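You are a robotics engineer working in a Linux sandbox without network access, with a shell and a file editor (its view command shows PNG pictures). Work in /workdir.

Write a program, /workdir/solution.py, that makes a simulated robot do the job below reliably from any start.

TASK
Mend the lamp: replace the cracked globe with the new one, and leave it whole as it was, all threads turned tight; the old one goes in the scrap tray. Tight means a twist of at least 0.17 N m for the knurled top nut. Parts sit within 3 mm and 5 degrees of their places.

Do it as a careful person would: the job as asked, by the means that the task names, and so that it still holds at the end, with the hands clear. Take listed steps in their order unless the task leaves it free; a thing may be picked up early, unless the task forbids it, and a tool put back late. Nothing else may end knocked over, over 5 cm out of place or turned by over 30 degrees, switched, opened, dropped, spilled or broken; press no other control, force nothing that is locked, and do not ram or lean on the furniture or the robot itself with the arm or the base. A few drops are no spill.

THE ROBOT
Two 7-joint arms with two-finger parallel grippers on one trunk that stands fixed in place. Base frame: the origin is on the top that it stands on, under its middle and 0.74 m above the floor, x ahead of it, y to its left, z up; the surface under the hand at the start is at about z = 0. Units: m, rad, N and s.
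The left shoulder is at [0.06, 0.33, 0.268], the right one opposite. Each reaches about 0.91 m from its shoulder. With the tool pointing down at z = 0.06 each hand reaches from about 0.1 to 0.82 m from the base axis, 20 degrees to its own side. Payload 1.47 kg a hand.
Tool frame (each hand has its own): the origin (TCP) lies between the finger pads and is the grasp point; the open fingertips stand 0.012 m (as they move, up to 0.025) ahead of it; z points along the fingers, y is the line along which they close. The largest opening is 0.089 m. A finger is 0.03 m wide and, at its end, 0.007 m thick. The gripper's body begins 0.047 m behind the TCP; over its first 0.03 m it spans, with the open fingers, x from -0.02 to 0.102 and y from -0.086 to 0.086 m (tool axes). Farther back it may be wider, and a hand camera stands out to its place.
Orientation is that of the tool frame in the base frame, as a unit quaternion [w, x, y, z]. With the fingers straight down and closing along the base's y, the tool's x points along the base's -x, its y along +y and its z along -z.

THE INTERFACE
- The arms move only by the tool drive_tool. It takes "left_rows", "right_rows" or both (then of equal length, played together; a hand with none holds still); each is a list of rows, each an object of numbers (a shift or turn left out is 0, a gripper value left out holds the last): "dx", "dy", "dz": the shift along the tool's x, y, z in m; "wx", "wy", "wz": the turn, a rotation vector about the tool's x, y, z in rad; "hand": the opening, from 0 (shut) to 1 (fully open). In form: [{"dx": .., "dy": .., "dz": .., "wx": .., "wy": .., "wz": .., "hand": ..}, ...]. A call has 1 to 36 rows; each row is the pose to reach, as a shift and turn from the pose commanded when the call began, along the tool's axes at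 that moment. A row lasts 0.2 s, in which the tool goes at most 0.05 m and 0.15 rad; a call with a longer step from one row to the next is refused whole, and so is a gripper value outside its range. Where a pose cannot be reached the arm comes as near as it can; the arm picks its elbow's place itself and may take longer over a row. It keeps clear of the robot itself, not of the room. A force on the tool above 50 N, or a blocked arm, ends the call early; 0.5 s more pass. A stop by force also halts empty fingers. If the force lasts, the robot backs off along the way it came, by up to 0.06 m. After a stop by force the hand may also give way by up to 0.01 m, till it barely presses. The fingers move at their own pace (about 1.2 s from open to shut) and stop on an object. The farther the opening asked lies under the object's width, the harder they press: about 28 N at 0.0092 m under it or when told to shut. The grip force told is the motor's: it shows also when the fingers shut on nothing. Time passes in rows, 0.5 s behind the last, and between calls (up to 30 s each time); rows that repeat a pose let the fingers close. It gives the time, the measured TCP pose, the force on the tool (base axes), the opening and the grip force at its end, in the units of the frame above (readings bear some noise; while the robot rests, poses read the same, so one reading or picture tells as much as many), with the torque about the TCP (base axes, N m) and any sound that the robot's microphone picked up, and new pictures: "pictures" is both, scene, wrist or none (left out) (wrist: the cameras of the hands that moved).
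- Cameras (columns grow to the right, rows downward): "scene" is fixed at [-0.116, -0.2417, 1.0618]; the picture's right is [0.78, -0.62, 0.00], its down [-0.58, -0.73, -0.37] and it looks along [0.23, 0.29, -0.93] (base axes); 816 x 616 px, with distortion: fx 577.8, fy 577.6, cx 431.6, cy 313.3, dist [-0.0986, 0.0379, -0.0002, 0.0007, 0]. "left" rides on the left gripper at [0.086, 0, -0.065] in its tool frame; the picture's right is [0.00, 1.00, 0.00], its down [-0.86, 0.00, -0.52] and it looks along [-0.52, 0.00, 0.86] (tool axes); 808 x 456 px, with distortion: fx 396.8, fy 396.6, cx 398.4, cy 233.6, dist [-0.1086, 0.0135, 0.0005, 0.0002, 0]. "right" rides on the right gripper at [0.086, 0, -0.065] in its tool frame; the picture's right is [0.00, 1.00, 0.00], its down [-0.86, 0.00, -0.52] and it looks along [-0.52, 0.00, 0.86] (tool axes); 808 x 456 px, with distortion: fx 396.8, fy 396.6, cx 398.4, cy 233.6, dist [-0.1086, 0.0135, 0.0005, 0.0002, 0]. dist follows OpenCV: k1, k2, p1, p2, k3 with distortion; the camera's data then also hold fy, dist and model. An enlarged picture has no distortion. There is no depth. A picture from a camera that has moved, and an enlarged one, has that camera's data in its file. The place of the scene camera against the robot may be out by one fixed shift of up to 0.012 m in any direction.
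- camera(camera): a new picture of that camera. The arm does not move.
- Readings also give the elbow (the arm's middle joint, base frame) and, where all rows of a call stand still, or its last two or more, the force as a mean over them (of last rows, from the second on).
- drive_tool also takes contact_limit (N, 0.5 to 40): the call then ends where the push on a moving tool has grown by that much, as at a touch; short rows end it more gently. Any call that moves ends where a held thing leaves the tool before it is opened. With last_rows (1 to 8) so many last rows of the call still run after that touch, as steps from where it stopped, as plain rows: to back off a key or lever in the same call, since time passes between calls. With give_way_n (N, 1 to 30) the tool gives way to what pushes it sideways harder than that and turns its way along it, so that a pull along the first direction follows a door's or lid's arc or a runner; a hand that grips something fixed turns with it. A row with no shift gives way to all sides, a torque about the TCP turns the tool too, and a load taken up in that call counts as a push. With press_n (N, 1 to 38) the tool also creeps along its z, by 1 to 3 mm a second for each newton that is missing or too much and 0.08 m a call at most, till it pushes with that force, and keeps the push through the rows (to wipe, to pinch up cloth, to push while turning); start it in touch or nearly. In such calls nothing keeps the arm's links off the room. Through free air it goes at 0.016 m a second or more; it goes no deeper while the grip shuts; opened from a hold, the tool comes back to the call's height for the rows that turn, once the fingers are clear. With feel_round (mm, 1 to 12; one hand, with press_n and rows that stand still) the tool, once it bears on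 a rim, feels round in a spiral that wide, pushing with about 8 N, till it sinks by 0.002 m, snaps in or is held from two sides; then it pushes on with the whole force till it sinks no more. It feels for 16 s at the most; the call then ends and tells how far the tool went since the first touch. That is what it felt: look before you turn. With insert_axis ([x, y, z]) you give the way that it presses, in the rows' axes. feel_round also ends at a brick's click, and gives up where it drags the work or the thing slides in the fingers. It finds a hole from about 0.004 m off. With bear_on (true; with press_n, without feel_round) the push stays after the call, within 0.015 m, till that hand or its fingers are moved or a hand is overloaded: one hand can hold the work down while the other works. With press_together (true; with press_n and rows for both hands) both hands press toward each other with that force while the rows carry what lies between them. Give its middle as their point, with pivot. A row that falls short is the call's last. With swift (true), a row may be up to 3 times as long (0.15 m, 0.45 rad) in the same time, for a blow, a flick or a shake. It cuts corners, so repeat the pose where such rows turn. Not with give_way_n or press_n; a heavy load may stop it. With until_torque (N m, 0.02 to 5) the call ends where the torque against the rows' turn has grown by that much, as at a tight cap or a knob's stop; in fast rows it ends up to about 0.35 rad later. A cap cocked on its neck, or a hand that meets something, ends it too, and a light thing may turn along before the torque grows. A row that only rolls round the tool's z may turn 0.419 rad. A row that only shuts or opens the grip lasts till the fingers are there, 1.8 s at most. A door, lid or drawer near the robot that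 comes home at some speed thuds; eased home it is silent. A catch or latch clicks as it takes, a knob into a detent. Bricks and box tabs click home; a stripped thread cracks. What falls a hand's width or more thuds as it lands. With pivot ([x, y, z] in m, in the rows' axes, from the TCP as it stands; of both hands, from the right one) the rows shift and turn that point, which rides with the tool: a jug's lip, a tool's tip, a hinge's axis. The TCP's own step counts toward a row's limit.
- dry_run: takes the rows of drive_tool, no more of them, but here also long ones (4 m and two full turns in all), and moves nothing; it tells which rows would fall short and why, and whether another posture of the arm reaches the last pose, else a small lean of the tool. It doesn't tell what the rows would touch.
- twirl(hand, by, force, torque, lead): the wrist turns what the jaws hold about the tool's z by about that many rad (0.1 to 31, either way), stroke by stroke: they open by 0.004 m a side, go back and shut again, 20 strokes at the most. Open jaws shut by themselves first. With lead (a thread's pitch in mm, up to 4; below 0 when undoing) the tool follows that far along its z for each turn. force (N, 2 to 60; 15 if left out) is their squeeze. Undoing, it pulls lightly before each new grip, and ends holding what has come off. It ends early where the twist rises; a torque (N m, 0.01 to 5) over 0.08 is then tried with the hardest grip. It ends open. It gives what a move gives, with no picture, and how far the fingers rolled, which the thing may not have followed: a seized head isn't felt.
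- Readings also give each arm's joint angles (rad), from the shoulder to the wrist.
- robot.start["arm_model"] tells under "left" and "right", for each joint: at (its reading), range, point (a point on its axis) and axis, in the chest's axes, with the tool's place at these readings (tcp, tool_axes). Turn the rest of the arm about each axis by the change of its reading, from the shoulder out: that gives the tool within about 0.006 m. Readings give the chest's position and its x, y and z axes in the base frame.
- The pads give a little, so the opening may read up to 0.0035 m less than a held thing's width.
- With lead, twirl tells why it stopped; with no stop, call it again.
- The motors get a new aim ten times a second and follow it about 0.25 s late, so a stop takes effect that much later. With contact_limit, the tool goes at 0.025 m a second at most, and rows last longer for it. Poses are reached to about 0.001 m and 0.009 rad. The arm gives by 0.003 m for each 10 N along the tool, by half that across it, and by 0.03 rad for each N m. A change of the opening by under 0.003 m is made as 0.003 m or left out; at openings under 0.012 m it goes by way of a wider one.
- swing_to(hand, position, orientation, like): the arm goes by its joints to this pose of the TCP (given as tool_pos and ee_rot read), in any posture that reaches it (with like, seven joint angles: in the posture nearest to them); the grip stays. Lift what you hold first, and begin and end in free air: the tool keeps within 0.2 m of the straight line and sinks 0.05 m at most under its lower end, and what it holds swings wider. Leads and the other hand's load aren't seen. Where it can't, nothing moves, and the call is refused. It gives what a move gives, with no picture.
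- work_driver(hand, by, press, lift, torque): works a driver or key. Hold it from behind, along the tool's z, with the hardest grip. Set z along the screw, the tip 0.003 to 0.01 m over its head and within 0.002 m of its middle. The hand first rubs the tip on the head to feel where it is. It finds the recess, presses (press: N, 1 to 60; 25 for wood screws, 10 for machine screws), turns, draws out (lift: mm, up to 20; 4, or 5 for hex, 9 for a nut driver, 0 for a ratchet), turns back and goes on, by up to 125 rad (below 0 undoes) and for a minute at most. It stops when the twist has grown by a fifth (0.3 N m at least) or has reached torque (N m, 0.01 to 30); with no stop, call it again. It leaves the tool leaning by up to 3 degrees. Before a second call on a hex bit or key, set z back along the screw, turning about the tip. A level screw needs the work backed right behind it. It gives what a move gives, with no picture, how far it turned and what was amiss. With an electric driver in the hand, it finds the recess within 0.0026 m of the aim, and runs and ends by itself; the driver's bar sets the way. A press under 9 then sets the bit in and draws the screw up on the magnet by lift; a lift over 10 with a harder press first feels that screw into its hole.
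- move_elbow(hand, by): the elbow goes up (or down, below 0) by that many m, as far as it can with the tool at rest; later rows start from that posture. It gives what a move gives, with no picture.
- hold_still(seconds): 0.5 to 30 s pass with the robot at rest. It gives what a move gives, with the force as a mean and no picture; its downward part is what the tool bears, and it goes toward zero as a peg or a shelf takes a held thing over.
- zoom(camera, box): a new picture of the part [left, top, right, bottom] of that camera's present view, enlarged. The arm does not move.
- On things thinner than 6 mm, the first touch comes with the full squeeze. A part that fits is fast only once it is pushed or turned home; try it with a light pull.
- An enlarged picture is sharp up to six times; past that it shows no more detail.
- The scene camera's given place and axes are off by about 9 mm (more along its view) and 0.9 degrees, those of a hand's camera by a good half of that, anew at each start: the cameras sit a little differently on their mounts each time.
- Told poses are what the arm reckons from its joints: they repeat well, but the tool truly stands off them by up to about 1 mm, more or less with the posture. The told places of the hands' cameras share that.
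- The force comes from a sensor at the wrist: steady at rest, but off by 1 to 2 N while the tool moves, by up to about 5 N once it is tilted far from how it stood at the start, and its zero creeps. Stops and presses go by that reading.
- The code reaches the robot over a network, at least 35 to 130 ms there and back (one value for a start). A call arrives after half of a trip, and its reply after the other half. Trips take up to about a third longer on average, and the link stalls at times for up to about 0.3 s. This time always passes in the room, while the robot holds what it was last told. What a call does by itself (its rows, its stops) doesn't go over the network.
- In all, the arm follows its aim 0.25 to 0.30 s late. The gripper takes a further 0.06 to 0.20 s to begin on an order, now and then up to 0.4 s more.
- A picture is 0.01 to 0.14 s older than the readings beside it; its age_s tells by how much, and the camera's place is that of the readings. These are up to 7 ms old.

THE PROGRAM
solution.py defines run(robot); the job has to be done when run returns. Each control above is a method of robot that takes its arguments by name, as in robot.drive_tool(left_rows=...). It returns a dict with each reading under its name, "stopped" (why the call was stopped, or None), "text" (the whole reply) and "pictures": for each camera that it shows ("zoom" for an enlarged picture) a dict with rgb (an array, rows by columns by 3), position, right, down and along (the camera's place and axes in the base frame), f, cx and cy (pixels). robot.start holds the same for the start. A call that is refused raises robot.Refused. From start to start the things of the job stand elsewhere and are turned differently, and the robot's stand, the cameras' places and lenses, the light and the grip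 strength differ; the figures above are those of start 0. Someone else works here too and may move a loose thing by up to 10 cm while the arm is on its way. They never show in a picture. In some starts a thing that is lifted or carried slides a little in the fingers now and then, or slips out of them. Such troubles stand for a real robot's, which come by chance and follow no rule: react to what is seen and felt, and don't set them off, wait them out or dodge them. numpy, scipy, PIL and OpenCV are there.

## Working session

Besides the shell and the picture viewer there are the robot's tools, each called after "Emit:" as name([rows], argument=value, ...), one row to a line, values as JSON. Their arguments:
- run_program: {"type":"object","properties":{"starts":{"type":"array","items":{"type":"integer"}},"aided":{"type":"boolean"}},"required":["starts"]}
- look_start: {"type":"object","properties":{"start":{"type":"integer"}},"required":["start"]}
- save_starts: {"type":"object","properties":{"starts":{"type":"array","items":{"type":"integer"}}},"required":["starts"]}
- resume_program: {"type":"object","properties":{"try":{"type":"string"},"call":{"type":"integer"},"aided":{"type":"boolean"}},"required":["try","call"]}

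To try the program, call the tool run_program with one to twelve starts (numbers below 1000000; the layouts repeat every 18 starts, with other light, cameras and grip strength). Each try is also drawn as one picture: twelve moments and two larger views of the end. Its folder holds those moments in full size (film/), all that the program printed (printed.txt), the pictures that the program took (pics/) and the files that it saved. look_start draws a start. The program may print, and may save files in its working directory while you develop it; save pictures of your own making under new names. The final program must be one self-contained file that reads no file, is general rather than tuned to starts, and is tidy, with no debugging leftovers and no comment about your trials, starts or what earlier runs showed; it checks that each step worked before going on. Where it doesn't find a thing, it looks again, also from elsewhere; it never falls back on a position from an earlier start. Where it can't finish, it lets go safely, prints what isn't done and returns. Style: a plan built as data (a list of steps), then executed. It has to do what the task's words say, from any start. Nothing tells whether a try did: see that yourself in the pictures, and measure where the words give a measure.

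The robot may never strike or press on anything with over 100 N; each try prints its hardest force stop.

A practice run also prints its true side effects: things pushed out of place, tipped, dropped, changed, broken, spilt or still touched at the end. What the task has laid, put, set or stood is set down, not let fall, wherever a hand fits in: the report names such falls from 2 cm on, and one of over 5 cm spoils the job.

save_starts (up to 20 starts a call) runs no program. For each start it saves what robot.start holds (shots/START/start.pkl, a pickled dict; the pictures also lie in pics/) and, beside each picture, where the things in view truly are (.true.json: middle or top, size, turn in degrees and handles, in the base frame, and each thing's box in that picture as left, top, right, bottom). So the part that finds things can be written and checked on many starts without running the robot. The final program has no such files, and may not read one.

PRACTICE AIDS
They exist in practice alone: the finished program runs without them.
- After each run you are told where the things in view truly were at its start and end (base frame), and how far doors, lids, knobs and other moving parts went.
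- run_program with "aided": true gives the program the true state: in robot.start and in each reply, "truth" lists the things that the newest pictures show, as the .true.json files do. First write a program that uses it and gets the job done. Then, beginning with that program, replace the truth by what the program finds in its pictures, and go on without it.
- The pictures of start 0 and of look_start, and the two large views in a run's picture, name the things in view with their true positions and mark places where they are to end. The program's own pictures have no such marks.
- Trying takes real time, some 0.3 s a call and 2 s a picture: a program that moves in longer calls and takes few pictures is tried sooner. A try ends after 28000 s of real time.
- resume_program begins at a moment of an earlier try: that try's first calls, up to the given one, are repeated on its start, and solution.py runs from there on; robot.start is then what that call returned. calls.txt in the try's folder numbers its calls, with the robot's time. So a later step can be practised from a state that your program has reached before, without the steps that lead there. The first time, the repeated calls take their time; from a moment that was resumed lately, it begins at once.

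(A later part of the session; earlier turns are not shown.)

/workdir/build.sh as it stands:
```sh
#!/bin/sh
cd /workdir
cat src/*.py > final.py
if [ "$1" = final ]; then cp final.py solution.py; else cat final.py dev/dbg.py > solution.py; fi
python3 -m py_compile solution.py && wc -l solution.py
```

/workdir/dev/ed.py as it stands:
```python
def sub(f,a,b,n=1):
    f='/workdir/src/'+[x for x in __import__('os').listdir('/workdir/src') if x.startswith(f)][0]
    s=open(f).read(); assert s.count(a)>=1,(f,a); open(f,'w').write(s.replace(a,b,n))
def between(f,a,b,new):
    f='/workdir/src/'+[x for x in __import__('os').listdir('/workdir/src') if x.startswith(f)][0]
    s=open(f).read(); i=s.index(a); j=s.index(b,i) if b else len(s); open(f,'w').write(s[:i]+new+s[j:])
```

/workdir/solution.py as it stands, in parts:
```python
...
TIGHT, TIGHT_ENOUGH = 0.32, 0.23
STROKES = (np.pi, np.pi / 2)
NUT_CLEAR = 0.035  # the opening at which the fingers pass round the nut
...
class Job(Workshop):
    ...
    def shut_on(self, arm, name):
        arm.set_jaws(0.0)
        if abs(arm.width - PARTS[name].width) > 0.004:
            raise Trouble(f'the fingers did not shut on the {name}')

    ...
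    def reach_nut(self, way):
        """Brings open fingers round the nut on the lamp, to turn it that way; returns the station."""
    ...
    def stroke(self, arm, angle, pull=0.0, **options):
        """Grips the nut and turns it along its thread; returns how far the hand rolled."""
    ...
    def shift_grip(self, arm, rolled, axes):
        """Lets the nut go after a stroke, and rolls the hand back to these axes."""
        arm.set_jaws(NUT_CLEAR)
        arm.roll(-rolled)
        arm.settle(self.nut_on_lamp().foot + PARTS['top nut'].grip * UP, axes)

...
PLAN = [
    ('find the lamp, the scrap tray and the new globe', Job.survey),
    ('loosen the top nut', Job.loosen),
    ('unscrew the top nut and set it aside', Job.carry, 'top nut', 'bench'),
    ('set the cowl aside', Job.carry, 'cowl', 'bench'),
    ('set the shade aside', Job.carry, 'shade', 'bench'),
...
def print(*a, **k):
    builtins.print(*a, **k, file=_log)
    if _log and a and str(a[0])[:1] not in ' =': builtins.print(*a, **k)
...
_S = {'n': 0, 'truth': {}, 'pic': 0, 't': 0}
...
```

```bash
cd /workdir; cat src/e_chain.py src/f_room.py src/g_route.py; cat dev/lg.py dev/yaw.py; ls runs | tail -20
```

```text
# ---------------------------------------------------------------- the arm's build

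def balls(a, b, radius):
    """Balls (x, y, z, radius) that fill a capsule."""
    count = int(np.ceil(np.linalg.norm(np.subtract(b, a)) / max(0.9 * radius, 0.012))) + 1
    return np.c_[np.linspace(a, b, count), np.full(count, radius)]


# Capsules of the right arm with all joints at zero, from its base: (link, end, end, radius). The left is its mirror.
LINKS = [(0, (0, 0, .03), (0, 0, .16), .057), (1, (0, 0, .21), (0, 0, .268), .052),
         (2, (0, .078, .268), (0, .078, .38), .05), (2, (0, .03, .385), (0, 0, .45), .05),
         (3, (.015, 0, .5), (.052, 0, .56), .048), (4, (.052, -.058, .56), (-.025, -.058, .645), .045),
         (4, (-.025, 0, .65), (-.025, 0, .77), .043), (5, (-.025, -.03, .8), (-.025, -.06, .84), .035),
         (5, (-.025, -.055, .87), (-.025, -.055, .905), .038), (6, (-.025, 0, .903), (-.06, 0, .903), .044),
         (6, (-.101, 0, .89), (-.101, 0, .99), .043)]
# The gripper's body, knuckles, side box and camera, in the tool frame.
GRIPPER = np.vstack([balls((0, -.022, -.115), (0, .022, -.115), .036), balls((0, -.028, -.08), (0, .028, -.08), .03),
                     balls((0, -.066, -.06), (0, .066, -.06), .021), balls((-.04, 0, -.12), (-.04, 0, -.095), .023),
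                     balls((.055, 0, -.087), (.088, 0, -.072), .019)])
MAST = np.vstack([balls((0, 0, .02), (0, 0, .06), .047), balls((.04, 0, .1), (-.08, 0, .1), .032),
                  balls((0, 0, .13), (-.115, 0, .55), .024), balls((-.12, 0, .58), (-.16, 0, .78), .035),
                  balls((-.14, -.03, .85), (-.14, .03, .85), .06)])


def finger_balls(width):
    tip = fingertip(width)
    return np.array([(x, side * (width / 2 + out), tip - back, radius) for side in (-1, 1) for x in (-0.008, 0.008)
                     for out, back, radius in ((0.004, 0.008, 0.008), (0.007, 0.024, 0.01), (0.012, 0.043, 0.014))])


def body_balls(body):
    """Balls that about fill a small body."""
    radius = min(0.45 * body.radius, body.height / 2)
    heights = np.linspace(radius, body.height - radius, 3)
    centres = body.rings([body.radius - 0.8 * radius] * 3, heights)[:, ::3].reshape(-1, 3)
    return np.c_[centres, np.full(len(centres), radius)]


class Chain:
    """One arm's kinematics, for many postures at a time."""

    def __init__(self, start, side):
        model = start['arm_model'][side]
        chest, origin = np.array(start['chest axes'], float).T, np.array(start['chest position'], float)
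        self.at, self.limits = np.array(model['at'], float), np.array(model['range'], float).T
        self.points, self.axes = np.array(model['point']) @ chest.T + origin, unit(np.array(model['axis']) @ chest.T)
        self.tcp, self.tool = chest @ model['tcp'] + origin, chest @ np.array(model['tool_axes']).T
        self.base, self.sense = self.points[0] * [1, 1, 0], np.sign(self.axes[0, 2])
        self.skews = np.cross(np.eye(3), self.axes[:, None])
        turns, shifts = self.frames(np.zeros((1, 7)))
        parts = [(link, balls(a, b, radius)) for link, a, b, radius in LINKS]
        self.link = np.concatenate([[link] * len(part) for link, part in parts])
        self.balls = np.vstack([part for _, part in parts])
        placed = self.balls[:, :3] * [1, self.sense, 1] + self.base - shifts[0, self.link]
        self.balls[:, :3] = np.einsum('bji,bj->bi', turns[0, self.link], placed)

    def frames(self, q):
        """Turn and shift of each link from where it stood in the model."""
        angle = (q - self.at)[..., None, None]
        own = np.eye(3) + np.sin(angle) * self.skews + (1 - np.cos(angle)) * (self.skews @ self.skews)
        turns, shifts = [np.tile(np.eye(3), (len(q), 1, 1))], [np.zeros((len(q), 3))]
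        for i, point in enumerate(self.points):
            turns.append(turns[-1] @ own[:, i])
            shifts.append(shifts[-1] + (turns[-2] - turns[-1]) @ point)
        return np.stack(turns, 1), np.stack(shifts, 1)

    def pose(self, q):
        turns, shifts = self.frames(q)
        return turns[:, 7] @ self.tcp + shifts[:, 7], turns[:, 7] @ self.tool

    def bulk(self, q, extra):
        """Centres and radii of the balls of the arm, the gripper and the extra ones (tool frame), and their links."""
        turns, shifts = self.frames(q)
        hand = np.vstack([GRIPPER, extra])
        points = np.vstack([self.balls[:, :3], self.tcp + hand[:, :3] @ self.tool.T])
        link = np.r_[self.link, [7] * len(hand)]
        return np.einsum('nbij,bj->nbi', turns[:, link], points) + shifts[:, link], np.r_[self.balls[:, 3], hand[:, 3]], link

    def motion(self, q):
        """The tool's place and axes, and how each joint shifts and turns it (turns weighed by 0.3 m)."""
        turns, shifts = self.frames(q)
        tcp, tool = turns[:, 7] @ self.tcp + shifts[:, 7], turns[:, 7] @ self.tool
        spins = np.einsum('njab,jb->nja', turns[:, :7], self.axes)
        levers = tcp[:, None] - np.einsum('njab,jb->nja', turns[:, :7], self.points) - shifts[:, :7]
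        return tcp, tool, np.concatenate([np.cross(spins, levers), 0.3 * spins], 2)

    def solve(self, q, position, axes, rounds=5, any_roll=False):
        """Moves the postures to a tool pose by the least joint motion; returns them and which have got there."""
        for _ in range(rounds + 1):
            tcp, tool, rates = self.motion(q)
            if any_roll:
                twist = np.cross(tool[..., 2], axes[..., 2])
            else:
                twist = Rotation.from_matrix(axes @ tool.transpose(0, 2, 1)).as_rotvec()
            miss = np.c_[position - tcp, 0.3 * twist]
            step = (rates @ np.linalg.solve(rates.transpose(0, 2, 1) @ rates + 1e-4 * np.eye(6), miss[..., None]))[..., 0]
            q = np.clip(q + step / np.maximum(1, abs(step).max(1, keepdims=True) / 0.5), *self.limits)
        return q, (np.linalg.norm(miss, axis=1) < 5e-4) & (np.sum(tool[..., 2] * axes[..., 2], -1) > 0.9)

# ---------------------------------------------------------------- the room

CELL = 0.015
GRID = np.stack(np.meshgrid(*(np.arange(low, high, CELL) for low, high in ((-0.7, 1.1), (-1.2, 1.2), (0, 0.31))),
                            indexing='ij'), -1)


def field_at(field, points):
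    index = np.moveaxis(points[..., :field.ndim] - GRID[0, 0, 0, :field.ndim], -1, 0) / CELL
    return ndimage.map_coordinates(field, index, order=1, mode='nearest')


def hull_of(points):
    """The cells of the ground that lie in the convex hull of the points."""
    index = np.round((points[:, 1::-1] - GRID[0, 0, 0, 1::-1]) / CELL).astype(np.int32)
    return cv2.fillConvexPoly(np.zeros(GRID.shape[:2], np.uint8), cv2.convexHull(index), 1) > 0


class Room:
    """What the pictures tell of the space over the bench: a ray that ends on wood has met nothing on its way.
    Walls are of wood too, so the ground is trusted only near the things, the places and the robot's points."""

    def __init__(self, views, things, places, robot):
        free, barred = np.zeros((2,) + GRID.shape[:3], bool)
        for view in views:
            wood, clear = (view.colours[WOOD] > 0.5).astype(np.uint8), view.clear * view.roomy
            wood = cv2.morphologyEx(wood, cv2.MORPH_CLOSE, np.ones((7, 7), np.uint8)) * clear
            unknown = np.ones_like(wood)
            for thing in things:
                for _, points in thing.patches():
                    view.fill(unknown, points, 0)
            pixels, depth = view.pixels(GRID), view.depth(GRID)
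            doubt = np.where(depth > 0.05, view.doubt * view.f / np.maximum(depth, 0.05), np.inf)
            inward = [view.sample(cv2.distanceTransform(mask, cv2.DIST_L2, 3), pixels)
                      for mask in (wood, clear - wood, unknown)]
            free |= inward[0] > 0.4 * doubt
            barred |= (inward[1] > 2) & (inward[2] > 1.5 * doubt)
        trusted = np.vstack([places] + [thing.foot for thing in things])
        beyond = [ndimage.distance_transform_edt(~hull_of(x)) * CELL for x in (trusted, np.vstack([trusted, robot]))]
        self.trust = np.maximum(0.16 - beyond[0], 0.08 - beyond[1])
        self.bare = ndimage.distance_transform_edt(free[..., 0]) * CELL - CELL / 2
        bench = hull_of(np.vstack([GRID[self.bare > 0.04][:, 0], trusted]))
        clutter = barred & ~free
        clutter &= ndimage.binary_opening(clutter[..., 0] & bench, np.ones((3, 3)))[..., None]
        clutter[0, 0, 0] = True
        self.clutter = (ndimage.distance_transform_edt(~clutter) - ndimage.distance_transform_edt(clutter)) * CELL

    def gaps(self, points):
        """How far these points are from the clutter, and from the end of the trusted ground."""
        clutter = field_at(self.clutter, points) + np.maximum(points[..., 2] - GRID[0, 0, -1, 2], 0)
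        return clutter, field_at(self.trust, points)

# ---------------------------------------------------------------- planning (costs are in seconds)

BLOCKED = 1000.0
OWN_ROOM, ELBOW_ROOM = 0.26, 0.035  # taken to be free round an arm's base; kept free between the arms


def strain(gap, margin=0.05):
    return 20 * np.maximum(1 - gap / margin, 0) ** 2


def duration(a, b):
    move = abs(a - b)
    return move.max(-1) + 0.4 * move[..., :6].sum(-1)


def ball_gap(centres, radii, others, other_radii):
    """The least gap between two sets of balls, for each posture."""
    square = np.sum(centres ** 2, -1)[..., None] + np.sum(others ** 2, -1)[..., None, :] \
        - 2 * centres @ np.swapaxes(others, -1, -2)
    return (np.sqrt(np.maximum(square, 0)) - radii[:, None] - other_radii).min((-1, -2))


class Planner:
    """Finds postures and routes for one arm with what it holds (extra: balls in the tool frame).
    Of the rest of the robot, the fixed balls bar the way, and the yielding ones make way at a cost."""

    def __init__(self, chain, extra, room, things, fixed, yielding, shunned):
        self.chain, self.extra, self.room, self.things = chain, extra, room, things
        self.fixed, self.yielding, self.shunned = fixed, yielding, np.reshape(shunned, (-1, 7))

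    def crowding(self, q, target=None):
        """What it costs to be in these postures. With a target, the hand may touch that thing and the bench."""
        centres, radii, link = self.chain.bulk(q, self.extra)
        moving, wary = link >= 2, (link >= 2) & ((link < 7) | (target is None))
        fixed, yielding = (ball_gap(centres[:, moving], radii[moving], x[:, :3], x[:, 3]) for x in (self.fixed, self.yielding))
        gaps = [fixed, (centres[:, wary, 2] - radii[wary]).min(1)]
        for outer, inner in ((link == 7, link <= 3), ((link == 5) | (link == 6), link <= 2)):
            gaps.append(ball_gap(centres[:, outer], radii[outer], centres[:, inner], radii[inner]))
        for name, thing in self.things.items():
            which = wary if name == target else moving
            x, y, z = np.moveaxis(centres[:, which], -1, 0)
            for at_x, at_y, radius, bottom, top in thing.drums():
                aside = np.maximum(np.hypot(x - at_x, y - at_y) - radius, 0)
                gaps.append((np.hypot(aside, z - np.clip(z, bottom, top)) - radii[which]).min(1))
        gap = np.min(gaps, 0)
        clutter, ground = self.room.gaps(centres[:, moving])
        ground = np.maximum(ground, OWN_ROOM - np.linalg.norm((centres[:, moving] - self.chain.base)[..., :2], axis=2))
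        clutter, ground = ((x - radii[moving]).min(1) for x in (clutter, ground))
        return BLOCKED * (gap < 0.004) + strain(gap) + strain(clutter) + np.interp(ground, (-0.3, -0.02, 0.03), (60, 22, 0)) \
            + 12 * ramp(yielding, ELBOW_ROOM + 0.02, ELBOW_ROOM)

    def awkwardness(self, q):
        """The cost of working near joint limits, near full stretch, or as in a posture that has failed."""
        spare = np.minimum(q - self.chain.limits[0], self.chain.limits[1] - q).min(1)
        agility = np.linalg.svd(self.chain.motion(q)[2], compute_uv=False)[:, -1]
        return strain(spare, 0.45) + strain(agility, 0.11) + BLOCKED * (agility < 0.025) + self.ill_fame(q)

    def ill_fame(self, q):
        return 20 * np.sum(abs(q[:, None] - self.shunned).max(2) < 0.35, 1)

    def glide(self, q, position, roll=0.0, target=None):
        """Follows a straight move of the tool, with a roll, from these postures: its cost and the postures on the way."""
        start, axes = self.chain.pose(q)
        count = int(np.ceil(max(np.linalg.norm(position - start, axis=1).max() / 0.06, abs(roll) / 0.5, 1)))
        steps, lost = [q], np.zeros(len(q), bool)
        for share in np.arange(1, count + 1) / count:
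            q, reached = self.chain.solve(q, start + share * (position - start), axes @ turned(share * roll * UP))
            steps.append(q)
            lost |= ~reached
        cost = np.max([self.crowding(step, target) + self.awkwardness(step) for step in steps], 0)
        return cost + BLOCKED * lost, np.stack(steps, 1)

    def stations(self, place, low, high, target=None, roll=0.0, aside=0.0):
        """Ways to work up and down over a place, with a roll at the low end and a step aside at the top.
        Returns their costs and their postures (station, step, joint), which run from the top down."""
        chain, bottom = self.chain, np.r_[place[:2], low]
        seeds = np.random.default_rng(0).uniform(*(0.7 * chain.limits + 0.3 * chain.limits.mean(0)), (160, 7))
        seeds[:, 0] = chain.sense * np.arctan2(*(bottom - chain.base)[1::-1])
        seeds[:60, 1:6] = [-0.3, 0, 2, 0, 1.3] + 0.5 * seeds[:60, 1:6] * [0, 1, 0, 0, 0]
        q, reached = chain.solve(seeds, bottom, DOWNWARD, rounds=30, any_roll=True)
        reached &= (abs(q[:, 4]) < 1.4) & (q[:, 5] > 0)
        if not reached.any():
            return np.array([10 * BLOCKED]), chain.at[None, None]
        q = q[reached] * ([1] * 6 + [0])
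        q = q[np.sort(np.unique(np.round(q / 0.3), axis=0, return_index=True)[1])]
        middles = np.arange(-6, 7) * 0.4 * (1 - abs(roll) / 5.5)
        q = (q[:, None] + np.outer(middles, np.eye(7)[6])).reshape(-1, 7)
        cost = self.crowding(q, target) + self.awkwardness(q) + 2 * abs(q[:, [2, 4]]).sum(1)
        q = q[np.argsort(cost)[:130]]
        if roll:
            q = self.glide(q, bottom, -roll / 2, target)[1][:, -1]
        cost, column = self.glide(q, np.r_[place[:2], high], 0.0, target)
        rolling, sweep = self.glide(q, bottom, roll, target)
        top, axes = chain.pose(column[:, -1])
        stepping, step = self.glide(column[:, -1], top - aside * axes[..., 0], 0.0, target)
        cost = np.max([cost, rolling, stepping], 0) + 0.5 * abs(q[:, [2, 4]]).sum(1)
        return cost, np.concatenate([column[:, ::-1], sweep, step[:, -1:]], 1)

    def leg_costs(self, starts, goals):
        counts = np.ceil(duration(starts, goals) / 0.16).astype(int) + 1
        q = np.vstack([np.linspace(a, b, n + 2)[1:-1] for a, b, n in zip(starts, goals, counts)])
        cost = np.concatenate([self.crowding(chunk) for chunk in np.array_split(q, len(q) // 150 + 1)])
        lean = 1 + self.chain.pose(q)[1][:, 2, 2]
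        cost += self.ill_fame(q) + 60 * lean + BLOCKED * (lean > 0.2)
        return np.array([leg.max() + 0.1 * leg.sum() for leg in np.split(cost, np.cumsum(counts)[:-1])]) \
            + duration(starts, goals) + 1

    def route(self, start, goal):
        """The cheapest way found from one posture to another, as its cost and the postures to go by."""
        best = self.leg_costs(start[None], goal[None])[0], [start, goal]
        fair = duration(start, goal) + 4 + 2 * self.crowding(np.array([start, goal])).max()
        for spread in (0.3, 0.7):
            if best[0] < fair + 20 * (spread > 0.5):
                break
            chance = np.random.default_rng(len(self.shunned))
            vias = start + np.outer(np.linspace(0, 1, 120), goal - start) + spread * chance.normal(size=(120, 7))
            places = self.chain.pose(vias)[0]
            places[:, 2] = np.clip(places[:, 2], 0.4, 0.55)
            vias[::2] = self.chain.solve(vias[::2], places[::2], DOWNWARD, any_roll=True)[0]
            vias = np.clip(vias, self.chain.limits[0] + 0.15, self.chain.limits[1] - 0.15)
            detour = self.crowding(vias) + 0.5 * self.awkwardness(vias) + duration(start, vias) + duration(vias, goal)
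            nodes = np.vstack([start, vias[np.argsort(detour)[:int(12 + 20 * spread)]], goal])
            costs, pairs = np.zeros((len(nodes), len(nodes))), np.triu_indices(len(nodes), 1)
            costs[pairs] = self.leg_costs(nodes[pairs[0]], nodes[pairs[1]])
            total, before = dijkstra(costs, directed=False, indices=len(nodes) - 1, return_predecessors=True)
            order = [0]
            while before[order[-1]] >= 0:
                order.append(before[order[-1]])
            if total[0] < best[0]:
                best = total[0], list(nodes[order])
        return best
import sys,re,glob
f=glob.glob(f'/workdir/runs/{sys.argv[1]}*/log.txt')[0]; a,b=int(sys.argv[2]),int(sys.argv[3]); keep=sys.argv[4].split(',') if len(sys.argv)>4 else ['tank','nut']
n=0
for l in open(f):
    m=re.match(r'  #(\d+)',l)
    if m: n=int(m[1])
    if not a<=n<=b: continue
    l=re.sub(r' <(\w+) [^>]*>',lambda m:m[0] if m[1] in keep else '',l.rstrip())
    if 'q' not in keep: l=re.sub(r' q\[[^]]*\]','',l)
    l=re.sub(r'STOP stopped in row (\d+) \(\w+ hand\): the (\w+)[^<]*',r'STOP\1 \2 ',l); l=re.sub(r" t\d+ "," ",l,count=1).replace('rows','r').replace(' wz0.00','').replace("'",'').replace('np.float64','')
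    print(l.strip()[:190])
import sys,re,glob
for f in sorted(glob.glob(f'/workdir/runs/{sys.argv[1]}*/log.txt')):
    out=[]; cur=None; tm=0
    for l in open(f):
        m=re.search(r'<tank \[(\S+) (\S+) \S+\] y(\S+) t(\d+)',l)
        if m: cur=m.groups(); tm=max(tm,int(cur[3]))
        if l.startswith('==== step') and cur: out.append(f"{l.split()[2]}:({cur[0]},{cur[1]}) y{cur[2]}"+(f" t{tm}" if tm else '')); tm=0
    print(f.split('/')[-2],' | '.join(o for k,o in enumerate(out) if k==0 or o.split(':')[1]!=out[k-1].split(':')[1]))
024_start36
024_start37
024_start41
024_start45
024_start48
024_start49
025_start45
026_start45
027_start45
028_start45
029_start45
030_start45
031_start45
032_start45
033_start45
034_start45
035_start45
036_start36
036_start49
036_start55
```

```bash
cd /workdir; python3 dev/lg.py 036_start55 40 125; ls runs/036_start55; cat dev/resume.txt
```

```text
#40 r r1  p[437.0 -198.1 241.1] e[0.0 -0.1 1.1] r[3 -6 -0] w23.3/28 F[-0.8 -0.2 2.3] T-0.03
#41 r r1  p[437.1 -198.1 240.1] e[0.1 -0.1 0.1] r[4 3 -0] w44.4/0 F[-0.2 -0.2 -0.5] T0.00
#42 r r2  p[436.6 -197.8 319.6] e[-0.5 0.3 -0.4] r[0 0 0] w44.4/0 F[0.0 -0.1 -0.6] T0.00
==== step 2 unscrew the top nut and set it aside at call 42
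take right cost 0.7 roll -3.141592653589793 top nut
travel right cost 0.7 roll -3.141592653589793
#43 r swing  p[437.3 -197.0 340.1] e[-0.1 0.4 0.1] r[4 -2 -3] w44.4/0 F[-0.3 -0.2 -0.8] T0.00
#44 camera {camera: right}
fit lamp v[9] foot[437.3 -197.1 -0.0] d[-0.0 0.3 0.0] tilt[0 0] found 0.87
#45 r r2  p[437.6 -197.2 272.9] e[0.3 -0.1 0.1] r[4 -0 -1] w44.4/0 F[0.1 -0.5 0.1] T0.00
#46 camera {camera: right}
fit lamp v[10] foot[437.3 -197.1 -0.0] d[-0.1 0.0 -0.0] tilt[0 0] found 0.83
#47 r r7 {contact: 5} p[437.4 -197.5 241.4] e[0.1 -0.4 -0.5] r[4 -2 -1] w44.4/0 F[-0.1 -0.3 0.0] T0.00
unscrew right cost 0.7 roll -3.141592653589793
#48 r r1  p[437.3 -197.5 242.3] e[0.0 -0.4 0.4] r[2 -0 -1] w24.8/28 F[-0.9 -1.1 0.5] T0.00
#49 r r8 wz-3.14  p[436.6 -196.3 243.1] e[-0.7 0.8 0.2] r[4 4 3] w24.8/28 F[-0.9 2.8 0.5] T-0.02 <nut [436 -196 225] y-8 t0> <tank [436 -195 113] y142 t0>
#50 r r1  p[436.9 -197.2 243.1] e[-0.4 -0.1 0.2] r[-6 3 3] w35.2/0 F[-0.1 -0.1 -0.2] T0.00 <nut [435 -194 224] y-8 t0>
#51 r r8 wz3.15  p[437.4 -196.9 242.5] e[0.1 0.2 -0.4] r[-2 2 -3] w35.2/0 F[-0.3 -0.6 -0.4] T0.00
#52 r r1  p[437.6 -195.7 243.1] e[0.2 1.2 0.6] r[2 -2 -0] w24.8/28 F[0.4 1.7 0.1] T-0.01
#53 r r8 wz-3.14  p[437.9 -197.7 244.2] e[0.5 -0.8 0.7] r[5 -7 2] w24.8/28 F[2.2 -1.0 -0.3] T-0.02 <nut [441 -198 225] y172 t1> <tank [442 -199 113] y163 t1>
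#54 r r1  p[436.9 -196.8 244.1] e[-0.5 0.1 0.6] r[6 -5 2] w35.2/0 F[0.1 0.0 -0.3] T0.00 <nut [443 -199 225] y172 t0>
#55 r r8 wz3.14  p[437.1 -197.3 243.9] e[-0.3 -0.4 0.4] r[2 -4 -2] w35.2/0 F[-0.2 -0.4 -0.2] T0.00
#56 r r1 wz-0.01  p[437.6 -196.3 242.6] e[0.3 0.8 -0.3] r[-0 -2 3] w35.2/0 F[-0.1 -0.4 -0.4] T0.00
#57 r r1  p[436.8 -197.6 242.7] e[-0.5 -0.5 -0.2] r[-0 -2 3] w35.2/0 F[-0.3 -0.4 -0.3] T0.00
#58 r r1  p[436.9 -197.6 243.8] e[-0.4 -0.5 0.9] r[-1 8 3] w24.4/28 F[-0.3 -0.5 0.0] T-0.01
#59 r r8 wz-3.14  p[438.9 -196.7 246.6] e[1.6 0.4 2.7] r[2 2 5] w24.4/28 F[3.1 0.6 2.6] T-0.02 <nut [432 -196 227] y-43 t3> <tank [438 -194 115] y169 t3>
#60 r r1  p[439.8 -196.4 246.4] e[2.5 0.7 2.5] r[0 -0 5] w34.4/0 F[-0.1 -0.2 0.1] T0.00 <nut [443 -192 225] y-32 t0> <tank [443 -192 112] y170 t0>
#61 r r8 wz3.14  p[436.7 -197.1 244.2] e[-0.6 -0.0 0.3] r[4 2 3] w34.8/1 F[-0.6 1.6 -1.1] T0.03
#62 r r1  p[437.8 -196.9 244.1] e[0.5 0.2 0.7] r[-2 -2 -5] w34.8/1 F[-0.3 1.7 0.7] T0.02
#63 r r1 wz-0.01  p[437.7 -197.4 243.9] e[0.4 -0.3 0.5] r[2 -4 7] w35.2/1 F[1.3 1.9 1.4] T0.00
#64 r r1  p[436.9 -196.7 243.9] e[-0.4 0.4 0.5] r[2 4 7] w24.8/28 F[0.6 2.4 2.1] T0.01 <nut [442 -197 226] y-64 t1> <tank [442 -195 113] y170 t1>
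#65 r r8 wz-3.14  p[436.9 -198.1 243.4] e[-0.4 -1.0 -1.0] r[1 6 5] w24.4/28 F[-2.2 0.1 -0.2] T-0.02 <nut [433 -197 226] y114 t0> <tank [432 -197 113] y-176 t0>
#66 r r1  p[437.0 -198.2 243.5] e[-0.3 -1.1 -0.9] r[1 6 5] w34.8/0 F[0.2 -0.2 -0.2] T-0.01 <nut [431 -197 225] y114 t0>
#67 r r8 wz3.14  p[436.8 -197.3 243.7] e[-0.5 -0.2 -0.7] r[-1 8 -3] w34.8/0 F[0.3 -0.5 0.0] T0.00
#68 r r1  p[437.1 -197.7 243.8] e[0.3 -0.4 0.1] r[-0 -2 8] w24.1/28 F[1.0 -0.1 -0.2] T-0.03
#69 r r8 wz-3.14  p[437.0 -197.7 246.5] e[0.2 -0.4 1.8] r[0 -0 8] w23.3/28 F[-3.5 -1.0 4.8] T-0.03 <nut [442 -199 228] y-80 t3> <tank [437 -200 115] y-172 t3>
#70 r r1  p[436.5 -197.9 246.4] e[-0.3 -0.6 1.7] r[-2 0 10] w34.4/0 F[-0.3 -0.5 0.1] T-0.01 <nut [432 -201 226] y-75 t0> <tank [432 -201 112] y-172 t0>
#71 r r8 wz3.14  p[437.4 -198.2 244.7] e[0.6 -0.9 0.0] r[2 -0 6] w34.4/0 F[0.4 -0.3 -0.1] T-0.01
#72 r r1 wz0.01  p[437.1 -197.1 244.4] e[-0.2 -0.0 -0.0] r[4 -2 -1] w34.4/0 F[0.2 0.0 0.0] T0.00
#73 r r1  p[437.1 -198.0 245.0] e[0.0 -0.9 0.6] r[-14 -1 -2] w23.3/28 F[0.3 -2.9 0.7] T0.00 <nut [432 -197 227] y-79 t1> <tank [432 -199 113] y-172 t1>
#74 r r8 wz-3.14  p[437.6 -197.4 244.7] e[0.5 -0.3 -0.7] r[-8 -3 2] w23.3/28 F[1.1 -2.3 -0.1] T-0.04 <nut [443 -198 227] y101 t0> <tank [443 -199 113] y-159 t0>
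#75 r r1  p[436.5 -196.7 245.4] e[-0.6 0.4 0.0] r[-8 -3 2] w34.4/0 F[0.0 -0.1 -0.1] T-0.01 <nut [443 -200 226] y101 t0>
#76 r r8 wz3.15  p[436.8 -197.0 245.3] e[-0.3 0.1 -0.1] r[-6 1 4] w34.4/0 F[0.0 -0.5 -0.3] T-0.01
#77 r r1 wz-0.00  p[437.9 -196.7 245.2] e[0.6 0.4 0.3] r[-2 -2 -3] w34.4/0 F[0.1 -0.3 -0.2] T0.00
#78 r r1 wz-0.00  p[436.8 -197.0 244.9] e[-0.5 0.1 -0.0] r[-2 0 -3] w34.4/0 F[0.3 -0.3 -0.2] T0.00
#79 r r1  p[436.6 -197.6 244.9] e[-0.7 -0.5 -0.0] r[-4 0 -5] w23.3/27 F[-1.0 -2.6 0.3] T-0.01
#80 r r8 wz-3.14  p[436.0 -197.3 246.0] e[-1.3 -0.2 0.1] r[-4 2 5] w23.3/28 F[-3.5 -0.3 1.4] T-0.02 <nut [429 -196 227] y-122 t0> <tank [428 -196 113] y-127 t0>
#81 r r1  p[437.0 -197.4 245.7] e[-0.3 -0.3 -0.2] r[2 2 5] w34.4/0 F[-0.1 -0.1 -0.3] T0.00
#82 r r8 wz3.15  p[436.6 -196.9 246.0] e[-0.7 0.2 0.1] r[0 -0 1] w34.4/0 F[0.1 0.1 0.0] T0.00
#83 r r1 wz-0.01  p[437.8 -197.7 244.8] e[0.5 -0.6 -0.6] r[0 -0 -1] w34.4/0 F[0.1 -0.4 -0.2] T0.00
#84 r r1 wz-0.00  p[436.6 -196.6 245.7] e[-0.7 0.5 0.3] r[0 -0 -1] w34.4/0 F[0.1 -0.2 -0.4] T0.00
#85 r r1  p[436.6 -197.1 245.6] e[-0.7 -0.0 0.2] r[0 -0 -1] w23.3/28 F[-0.1 -2.1 -0.2] T0.00
#86 r r8 wz-3.14  p[437.1 -196.1 246.0] e[-0.2 1.0 -0.4] r[2 -2 3] w23.3/28 F[-0.3 0.7 0.0] T0.00 <nut [446 -198 227] y-34 t0> <tank [446 -198 112] y-101 t0>
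#87 r r1  p[437.2 -196.2 247.2] e[-0.1 0.9 0.8] r[4 -2 3] w34.4/0 F[0.0 -0.4 -0.2] T0.00
#88 r r8 wz3.15  p[437.4 -196.9 247.0] e[0.1 0.2 0.6] r[2 -2 -3] w34.4/0 F[-0.1 -0.6 0.1] T-0.01
#89 r r1 wz-0.01  p[436.7 -197.2 245.8] e[-0.6 -0.1 -0.1] r[2 -2 3] w34.4/0 F[0.1 -0.2 0.1] T-0.01
#90 r r1  p[436.8 -196.7 245.8] e[0.1 0.5 0.0] r[-0 -0 2] w23.3/28 F[0.2 1.8 0.0] T0.01
#91 r r8 wz-3.14  p[436.6 -196.5 246.5] e[-0.1 0.7 -0.3] r[1 10 2] w23.3/28 F[-2.4 1.4 0.7] T-0.05 <nut [428 -195 227] y56 t0> <tank [427 -194 113] y-71 t0>
#92 r r1  p[436.5 -197.0 246.2] e[-0.2 0.2 -0.6] r[2 4 2] w34.4/0 F[-0.4 -0.3 -0.1] T-0.01 <nut [426 -194 227] y57 t0>
#93 r r8 wz3.14  p[436.7 -197.3 246.2] e[0.0 -0.1 -0.6] r[2 2 -0] w34.4/0 F[-0.1 -0.4 -0.1] T-0.01 <nut [427 -192 227] y-55 t0> <tank [427 -192 112] y-72 t0>
#94 r r1  p[437.5 -196.3 247.0] e[0.2 0.8 0.6] r[-6 -3 3] w34.4/0 F[0.0 -0.2 0.0] T-0.01
#95 r r1  p[437.6 -197.4 246.1] e[0.3 -0.3 -0.3] r[3 6 -7] w34.4/0 F[0.1 0.0 -0.1] T-0.01
#96 r r1  p[437.1 -196.6 246.9] e[-0.2 0.5 0.5] r[3 6 -5] w24.8/28 F[0.5 2.0 0.5] T-0.03 <nut [426 -194 227] y-55 t0>
#97 r r8 wz-3.14  p[438.4 -198.3 248.5] e[1.1 -1.2 1.1] r[4 2 -1] w24.8/28 F[2.0 -1.6 1.6] T-0.04 <nut [449 -200 228] y125 t2> <tank [452 -202 114] y-26 t2>
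#98 r r1  p[437.2 -197.4 247.6] e[-0.1 -0.3 0.2] r[1 8 -1] w35.2/0 F[-0.2 -0.4 -0.3] T-0.01 <nut [455 -203 227] y121 t0> <tank [455 -203 112] y-26 t0>
#99 r r8 wz3.15  p[438.3 -198.0 248.8] e[1.0 -0.9 1.4] r[4 2 -11] w35.2/0 F[1.9 0.1 2.8] T0.00 <nut [406 -221 234] y120 t13> <tank [430 -212 122] y-26 t13>
#100 r r1 wz-0.02  p[438.0 -197.1 248.4] e[0.7 -0.0 1.5] r[-2 0 1] w35.2/0 F[2.5 0.0 5.2] T0.01 <nut [406 -219 234] y120 t13>
#101 r r1  p[437.0 -196.3 247.6] e[-0.3 0.8 0.7] r[-4 -2 3] w35.5/1 F[2.6 0.1 6.1] T0.03 <nut [406 -216 234] y120 t12> <tank [430 -210 122] y-26 t12>
#102 r r1  p[436.8 -196.6 246.5] e[-0.5 0.5 -0.4] r[-2 0 -1] w0.0/22 F[2.4 0.2 5.5] T0.01 <nut [416 -213 233] y121 t10> <tank [435 -208 120] y-25 t10>
unscrew the top nut and set it aside: the fingers did not shut on the top nut
recover
#103 r r1  p[437.8 -196.3 248.1] e[0.5 0.8 1.2] r[-2 -2 -1] w19.6/0 F[1.7 0.6 2.5] T0.02 <nut [415 -223 234] y121 t11> <tank [434 -213 121] y-25 t11>
#104 r r3  p[435.4 -196.6 336.8] e[-1.9 0.5 -3.2] r[-3 6 7] w20.0/0 F[0.0 -0.1 -0.4] T-0.02 <nut [454 -207 227] y123 t0> <tank [454 -207 112] y-23 t0>
take right cost 0.3 roll -3.141592653589793 top nut
travel right cost 0.3 roll -3.141592653589793
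#105 r swing  p[437.5 -197.2 340.2] e[0.2 -0.1 0.2] r[-4 2 -2] w20.0/0 F[-0.2 0.0 -0.3] T-0.01
#106 camera {camera: right}
fit lamp v[11] foot[453.4 -206.9 -0.0] d[16.1 -9.8 0.0] tilt[0 0] found 0.73
#107 r r2  p[453.1 -207.1 272.7] e[-0.3 -0.2 -0.1] r[-4 4 -2] w44.8/0 F[0.4 0.0 -0.5] T-0.01
#108 camera {camera: right}
fit lamp v[12] foot[453.4 -206.7 -0.0] d[-0.0 0.1 -0.0] tilt[0 0] found 0.64
#109 r r6 wz-0.00 {contact: 5} p[453.4 -206.8 246.8] e[0.0 -0.1 -0.1] r[-4 2 -2] w44.8/0 F[-0.2 -0.3 0.0] T-0.01
unscrew right cost 0.3 roll -3.141592653589793
#110 r r1  p[453.3 -206.9 246.9] e[-0.1 -0.2 -0.0] r[-4 2 -2] w24.8/28 F[-0.3 -0.6 0.1] T-0.01
#111 r r8 wz-3.14  p[453.5 -207.1 247.6] e[0.1 -0.4 -0.3] r[4 -4 2] w24.8/27 F[2.3 0.4 0.0] T0.00
#112 r r1  p[453.0 -207.1 247.9] e[-0.4 -0.4 -0.0] r[2 -0 2] w35.2/0 F[-0.4 -0.2 -0.3] T-0.01
#113 r r8 wz3.15  p[453.2 -207.2 247.6] e[-0.2 -0.5 -0.3] r[0 2 -4] w35.2/0 F[0.0 0.0 -0.2] T-0.01
#114 r r1  p[453.2 -206.8 247.7] e[0.0 0.4 0.1] r[0 -0 2] w24.8/28 F[-0.1 1.1 0.0] T-0.03
#115 r r8 wz-3.14  p[452.9 -206.8 248.4] e[-0.3 0.4 -0.2] r[4 -0 6] w24.8/28 F[-1.2 1.2 -0.2] T-0.04 <tank [452 -206 112] y-20 t0>
#116 r r10 {contact: 7.0} p[453.8 -206.2 248.4] e[0.6 1.0 -12.0] r[3 -6 4] w24.8/28 F[0.6 1.2 -0.5] T-0.01 STOP5 force <tank [454 -206 112] y-20 t0>
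#117 r r1  p[453.5 -206.4 248.5] e[0.3 0.8 0.1] r[3 -6 2] w24.8/28 F[1.4 1.9 -0.5] T-0.01
#118 r r1  p[453.6 -206.5 248.4] e[0.4 0.7 0.0] r[2 2 0] w35.2/0 F[-0.1 0.1 -0.3] T-0.01
#119 r r8 wz3.15  p[453.6 -206.5 248.4] e[0.4 0.7 0.0] r[2 -0 -2] w35.2/0 F[-0.3 0.1 -0.4] T-0.02
#120 r r1  p[453.7 -205.9 248.6] e[0.1 0.6 0.2] r[2 -0 -0] w24.8/28 F[0.2 2.5 0.0] T-0.02
#121 r r8 wz-3.14  p[452.3 -206.7 248.9] e[-1.3 -0.2 -0.5] r[-2 2 2] w24.8/28 F[-2.6 0.4 -0.3] T-0.03 <tank [453 -207 112] y-18 t0>
#122 r r10 {contact: 7.0} p[453.8 -207.1 249.1] e[0.2 -0.6 -11.8] r[-2 -2 2] w24.8/28 F[0.0 1.1 -0.3] T-0.01 STOP5 force
#123 r r1  p[453.8 -207.1 249.1] e[0.2 -0.6 0.2] r[-2 0 0] w24.8/28 F[-0.6 0.2 -0.5] T-0.01
#124 r r1  p[453.8 -207.1 249.2] e[0.2 -0.6 0.3] r[-2 0 0] w35.2/0 F[0.0 0.0 -0.3] T-0.01
#125 r r8 wz3.14  p[453.9 -207.1 248.7] e[0.3 -0.6 -0.2] r[-2 0 -4] w35.2/0 F[-0.4 0.0 -0.2] T-0.01
calls.txt
film
film.png
log.txt
pics
printed.txt
solution.py
state_10_call272.pkl
state_11_call352.pkl
state_12_call394.pkl
state_1_call7.pkl
state_2_call42.pkl
state_3_call161.pkl
state_4_call177.pkl
state_5_call192.pkl
state_6_call208.pkl
state_7_call224.pkl
state_8_call239.pkl
state_9_call254.pkl
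view_000.pkl
view_001.pkl
view_002.pkl
view_003.pkl
view_004.pkl
view_005.pkl
view_006.pkl
view_007.pkl
view_008.pkl
view_009.pkl
view_010.pkl
view_011.pkl
view_012.pkl
view_013.pkl
view_014.pkl
view_015.pkl
view_016.pkl
view_017.pkl
view_018.pkl
view_019.pkl
view_020.pkl
view_021.pkl
view_022.pkl
view_023.pkl
view_024.pkl
view_025.pkl
view_026.pkl
view_027.pkl
view_028.pkl
view_029.pkl
view_030.pkl
view_031.pkl
view_032.pkl
view_033.pkl
view_034.pkl
view_035.pkl
view_036.pkl
view_037.pkl
view_038.pkl
view_039.pkl
view_040.pkl
view_041.pkl
view_042.pkl
view_043.pkl
view_044.pkl
/workdir/runs/024_start45/state_8_call127.pkl
```

```bash
cd /workdir; cat > dev/expd.py <<'E'

def _yaw(): return _S['truth'].get('tank')
def exp(job):
    station = job.reach_nut(-1); arm = station.arm; axes = arm.aim[1]
    for variant in ('plain', 'press', 'give'):
        print(' VARIANT', variant, _yaw())
        for k in range(7):
            if variant == 'plain':
                rolled = job.stroke(arm, -np.pi / 2, 0.0)
            elif variant == 'press':
                rolled = job.stroke(arm, -np.pi / 2, -0.002)
            else:
                job.shut_on(arm, 'top nut')
                rolled = job.stroke(arm, -np.pi / 2, 0.0, give_way_n=1)
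            job.shift_grip(arm, rolled, axes)
    print(' END', _yaw())
PLAN[2:] = [('exp', exp)]
E
python3 - <<'E'
exec(open('/workdir/dev/ed.py').read())
sub('j','STROKES = (np.pi, np.pi / 2)','STROKES = (np.pi, np.pi / 2)')
E
./build.sh; cat dev/expd.py >> solution.py; echo /workdir/runs/036_start55/state_2_call42.pkl > dev/resume.txt
```

```text
1638 solution.py
```

Emit:
resume_program(try="036_start55", call=42, aided=true)

```text
start 55: the program ran to its end; ended at 202 s after 127 calls; force stops 0; side effects: none; picture: runs/037_start55/film.png
truly, at the start (base frame, m): new globe middle [0.28, -0.021, 0.04], turned 173.0 degrees; lamp shade middle [0.438, -0.198, 0.179], turned 135.0 degrees; vent cowl middle [0.438, -0.198, 0.207], turned 135.0 degrees; knurled top nut middle [0.438, -0.198, 0.224], turned 135.0 degrees; cracked globe middle [0.438, -0.198, 0.134], turned 135.0 degrees; scrap tray top [0.656, -0.302, 0.004], turned 162.0 degrees; lamp leaflet middle [0.44, -0.611, 0.133], turned 152.0 degrees; lamp tank middle [0.438, -0.198, 0.112], turned 135.0 degrees
truly, at the end (base frame, m): new globe middle [0.28, -0.021, 0.04], turned 173.0 degrees; lamp shade middle [0.437, -0.197, 0.179], turned 140.0 degrees; vent cowl middle [0.437, -0.197, 0.207], turned 140.0 degrees; knurled top nut middle [0.437, -0.197, 0.229], turned -92.0 degrees; cracked globe middle [0.437, -0.197, 0.134], turned 140.0 degrees; scrap tray top [0.656, -0.302, 0.004], turned 162.0 degrees; lamp tank middle [0.437, -0.197, 0.112], turned 140.0 degrees; scrap tray middle [0.656, -0.302, 0.02], turned 162.0 degrees; lamp leaflet middle [0.44, -0.611, 0.133], turned 152.0 degrees
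The lamp is mended.
real 283 cpu 2 sim 202.2 pics 11 MB 183
```

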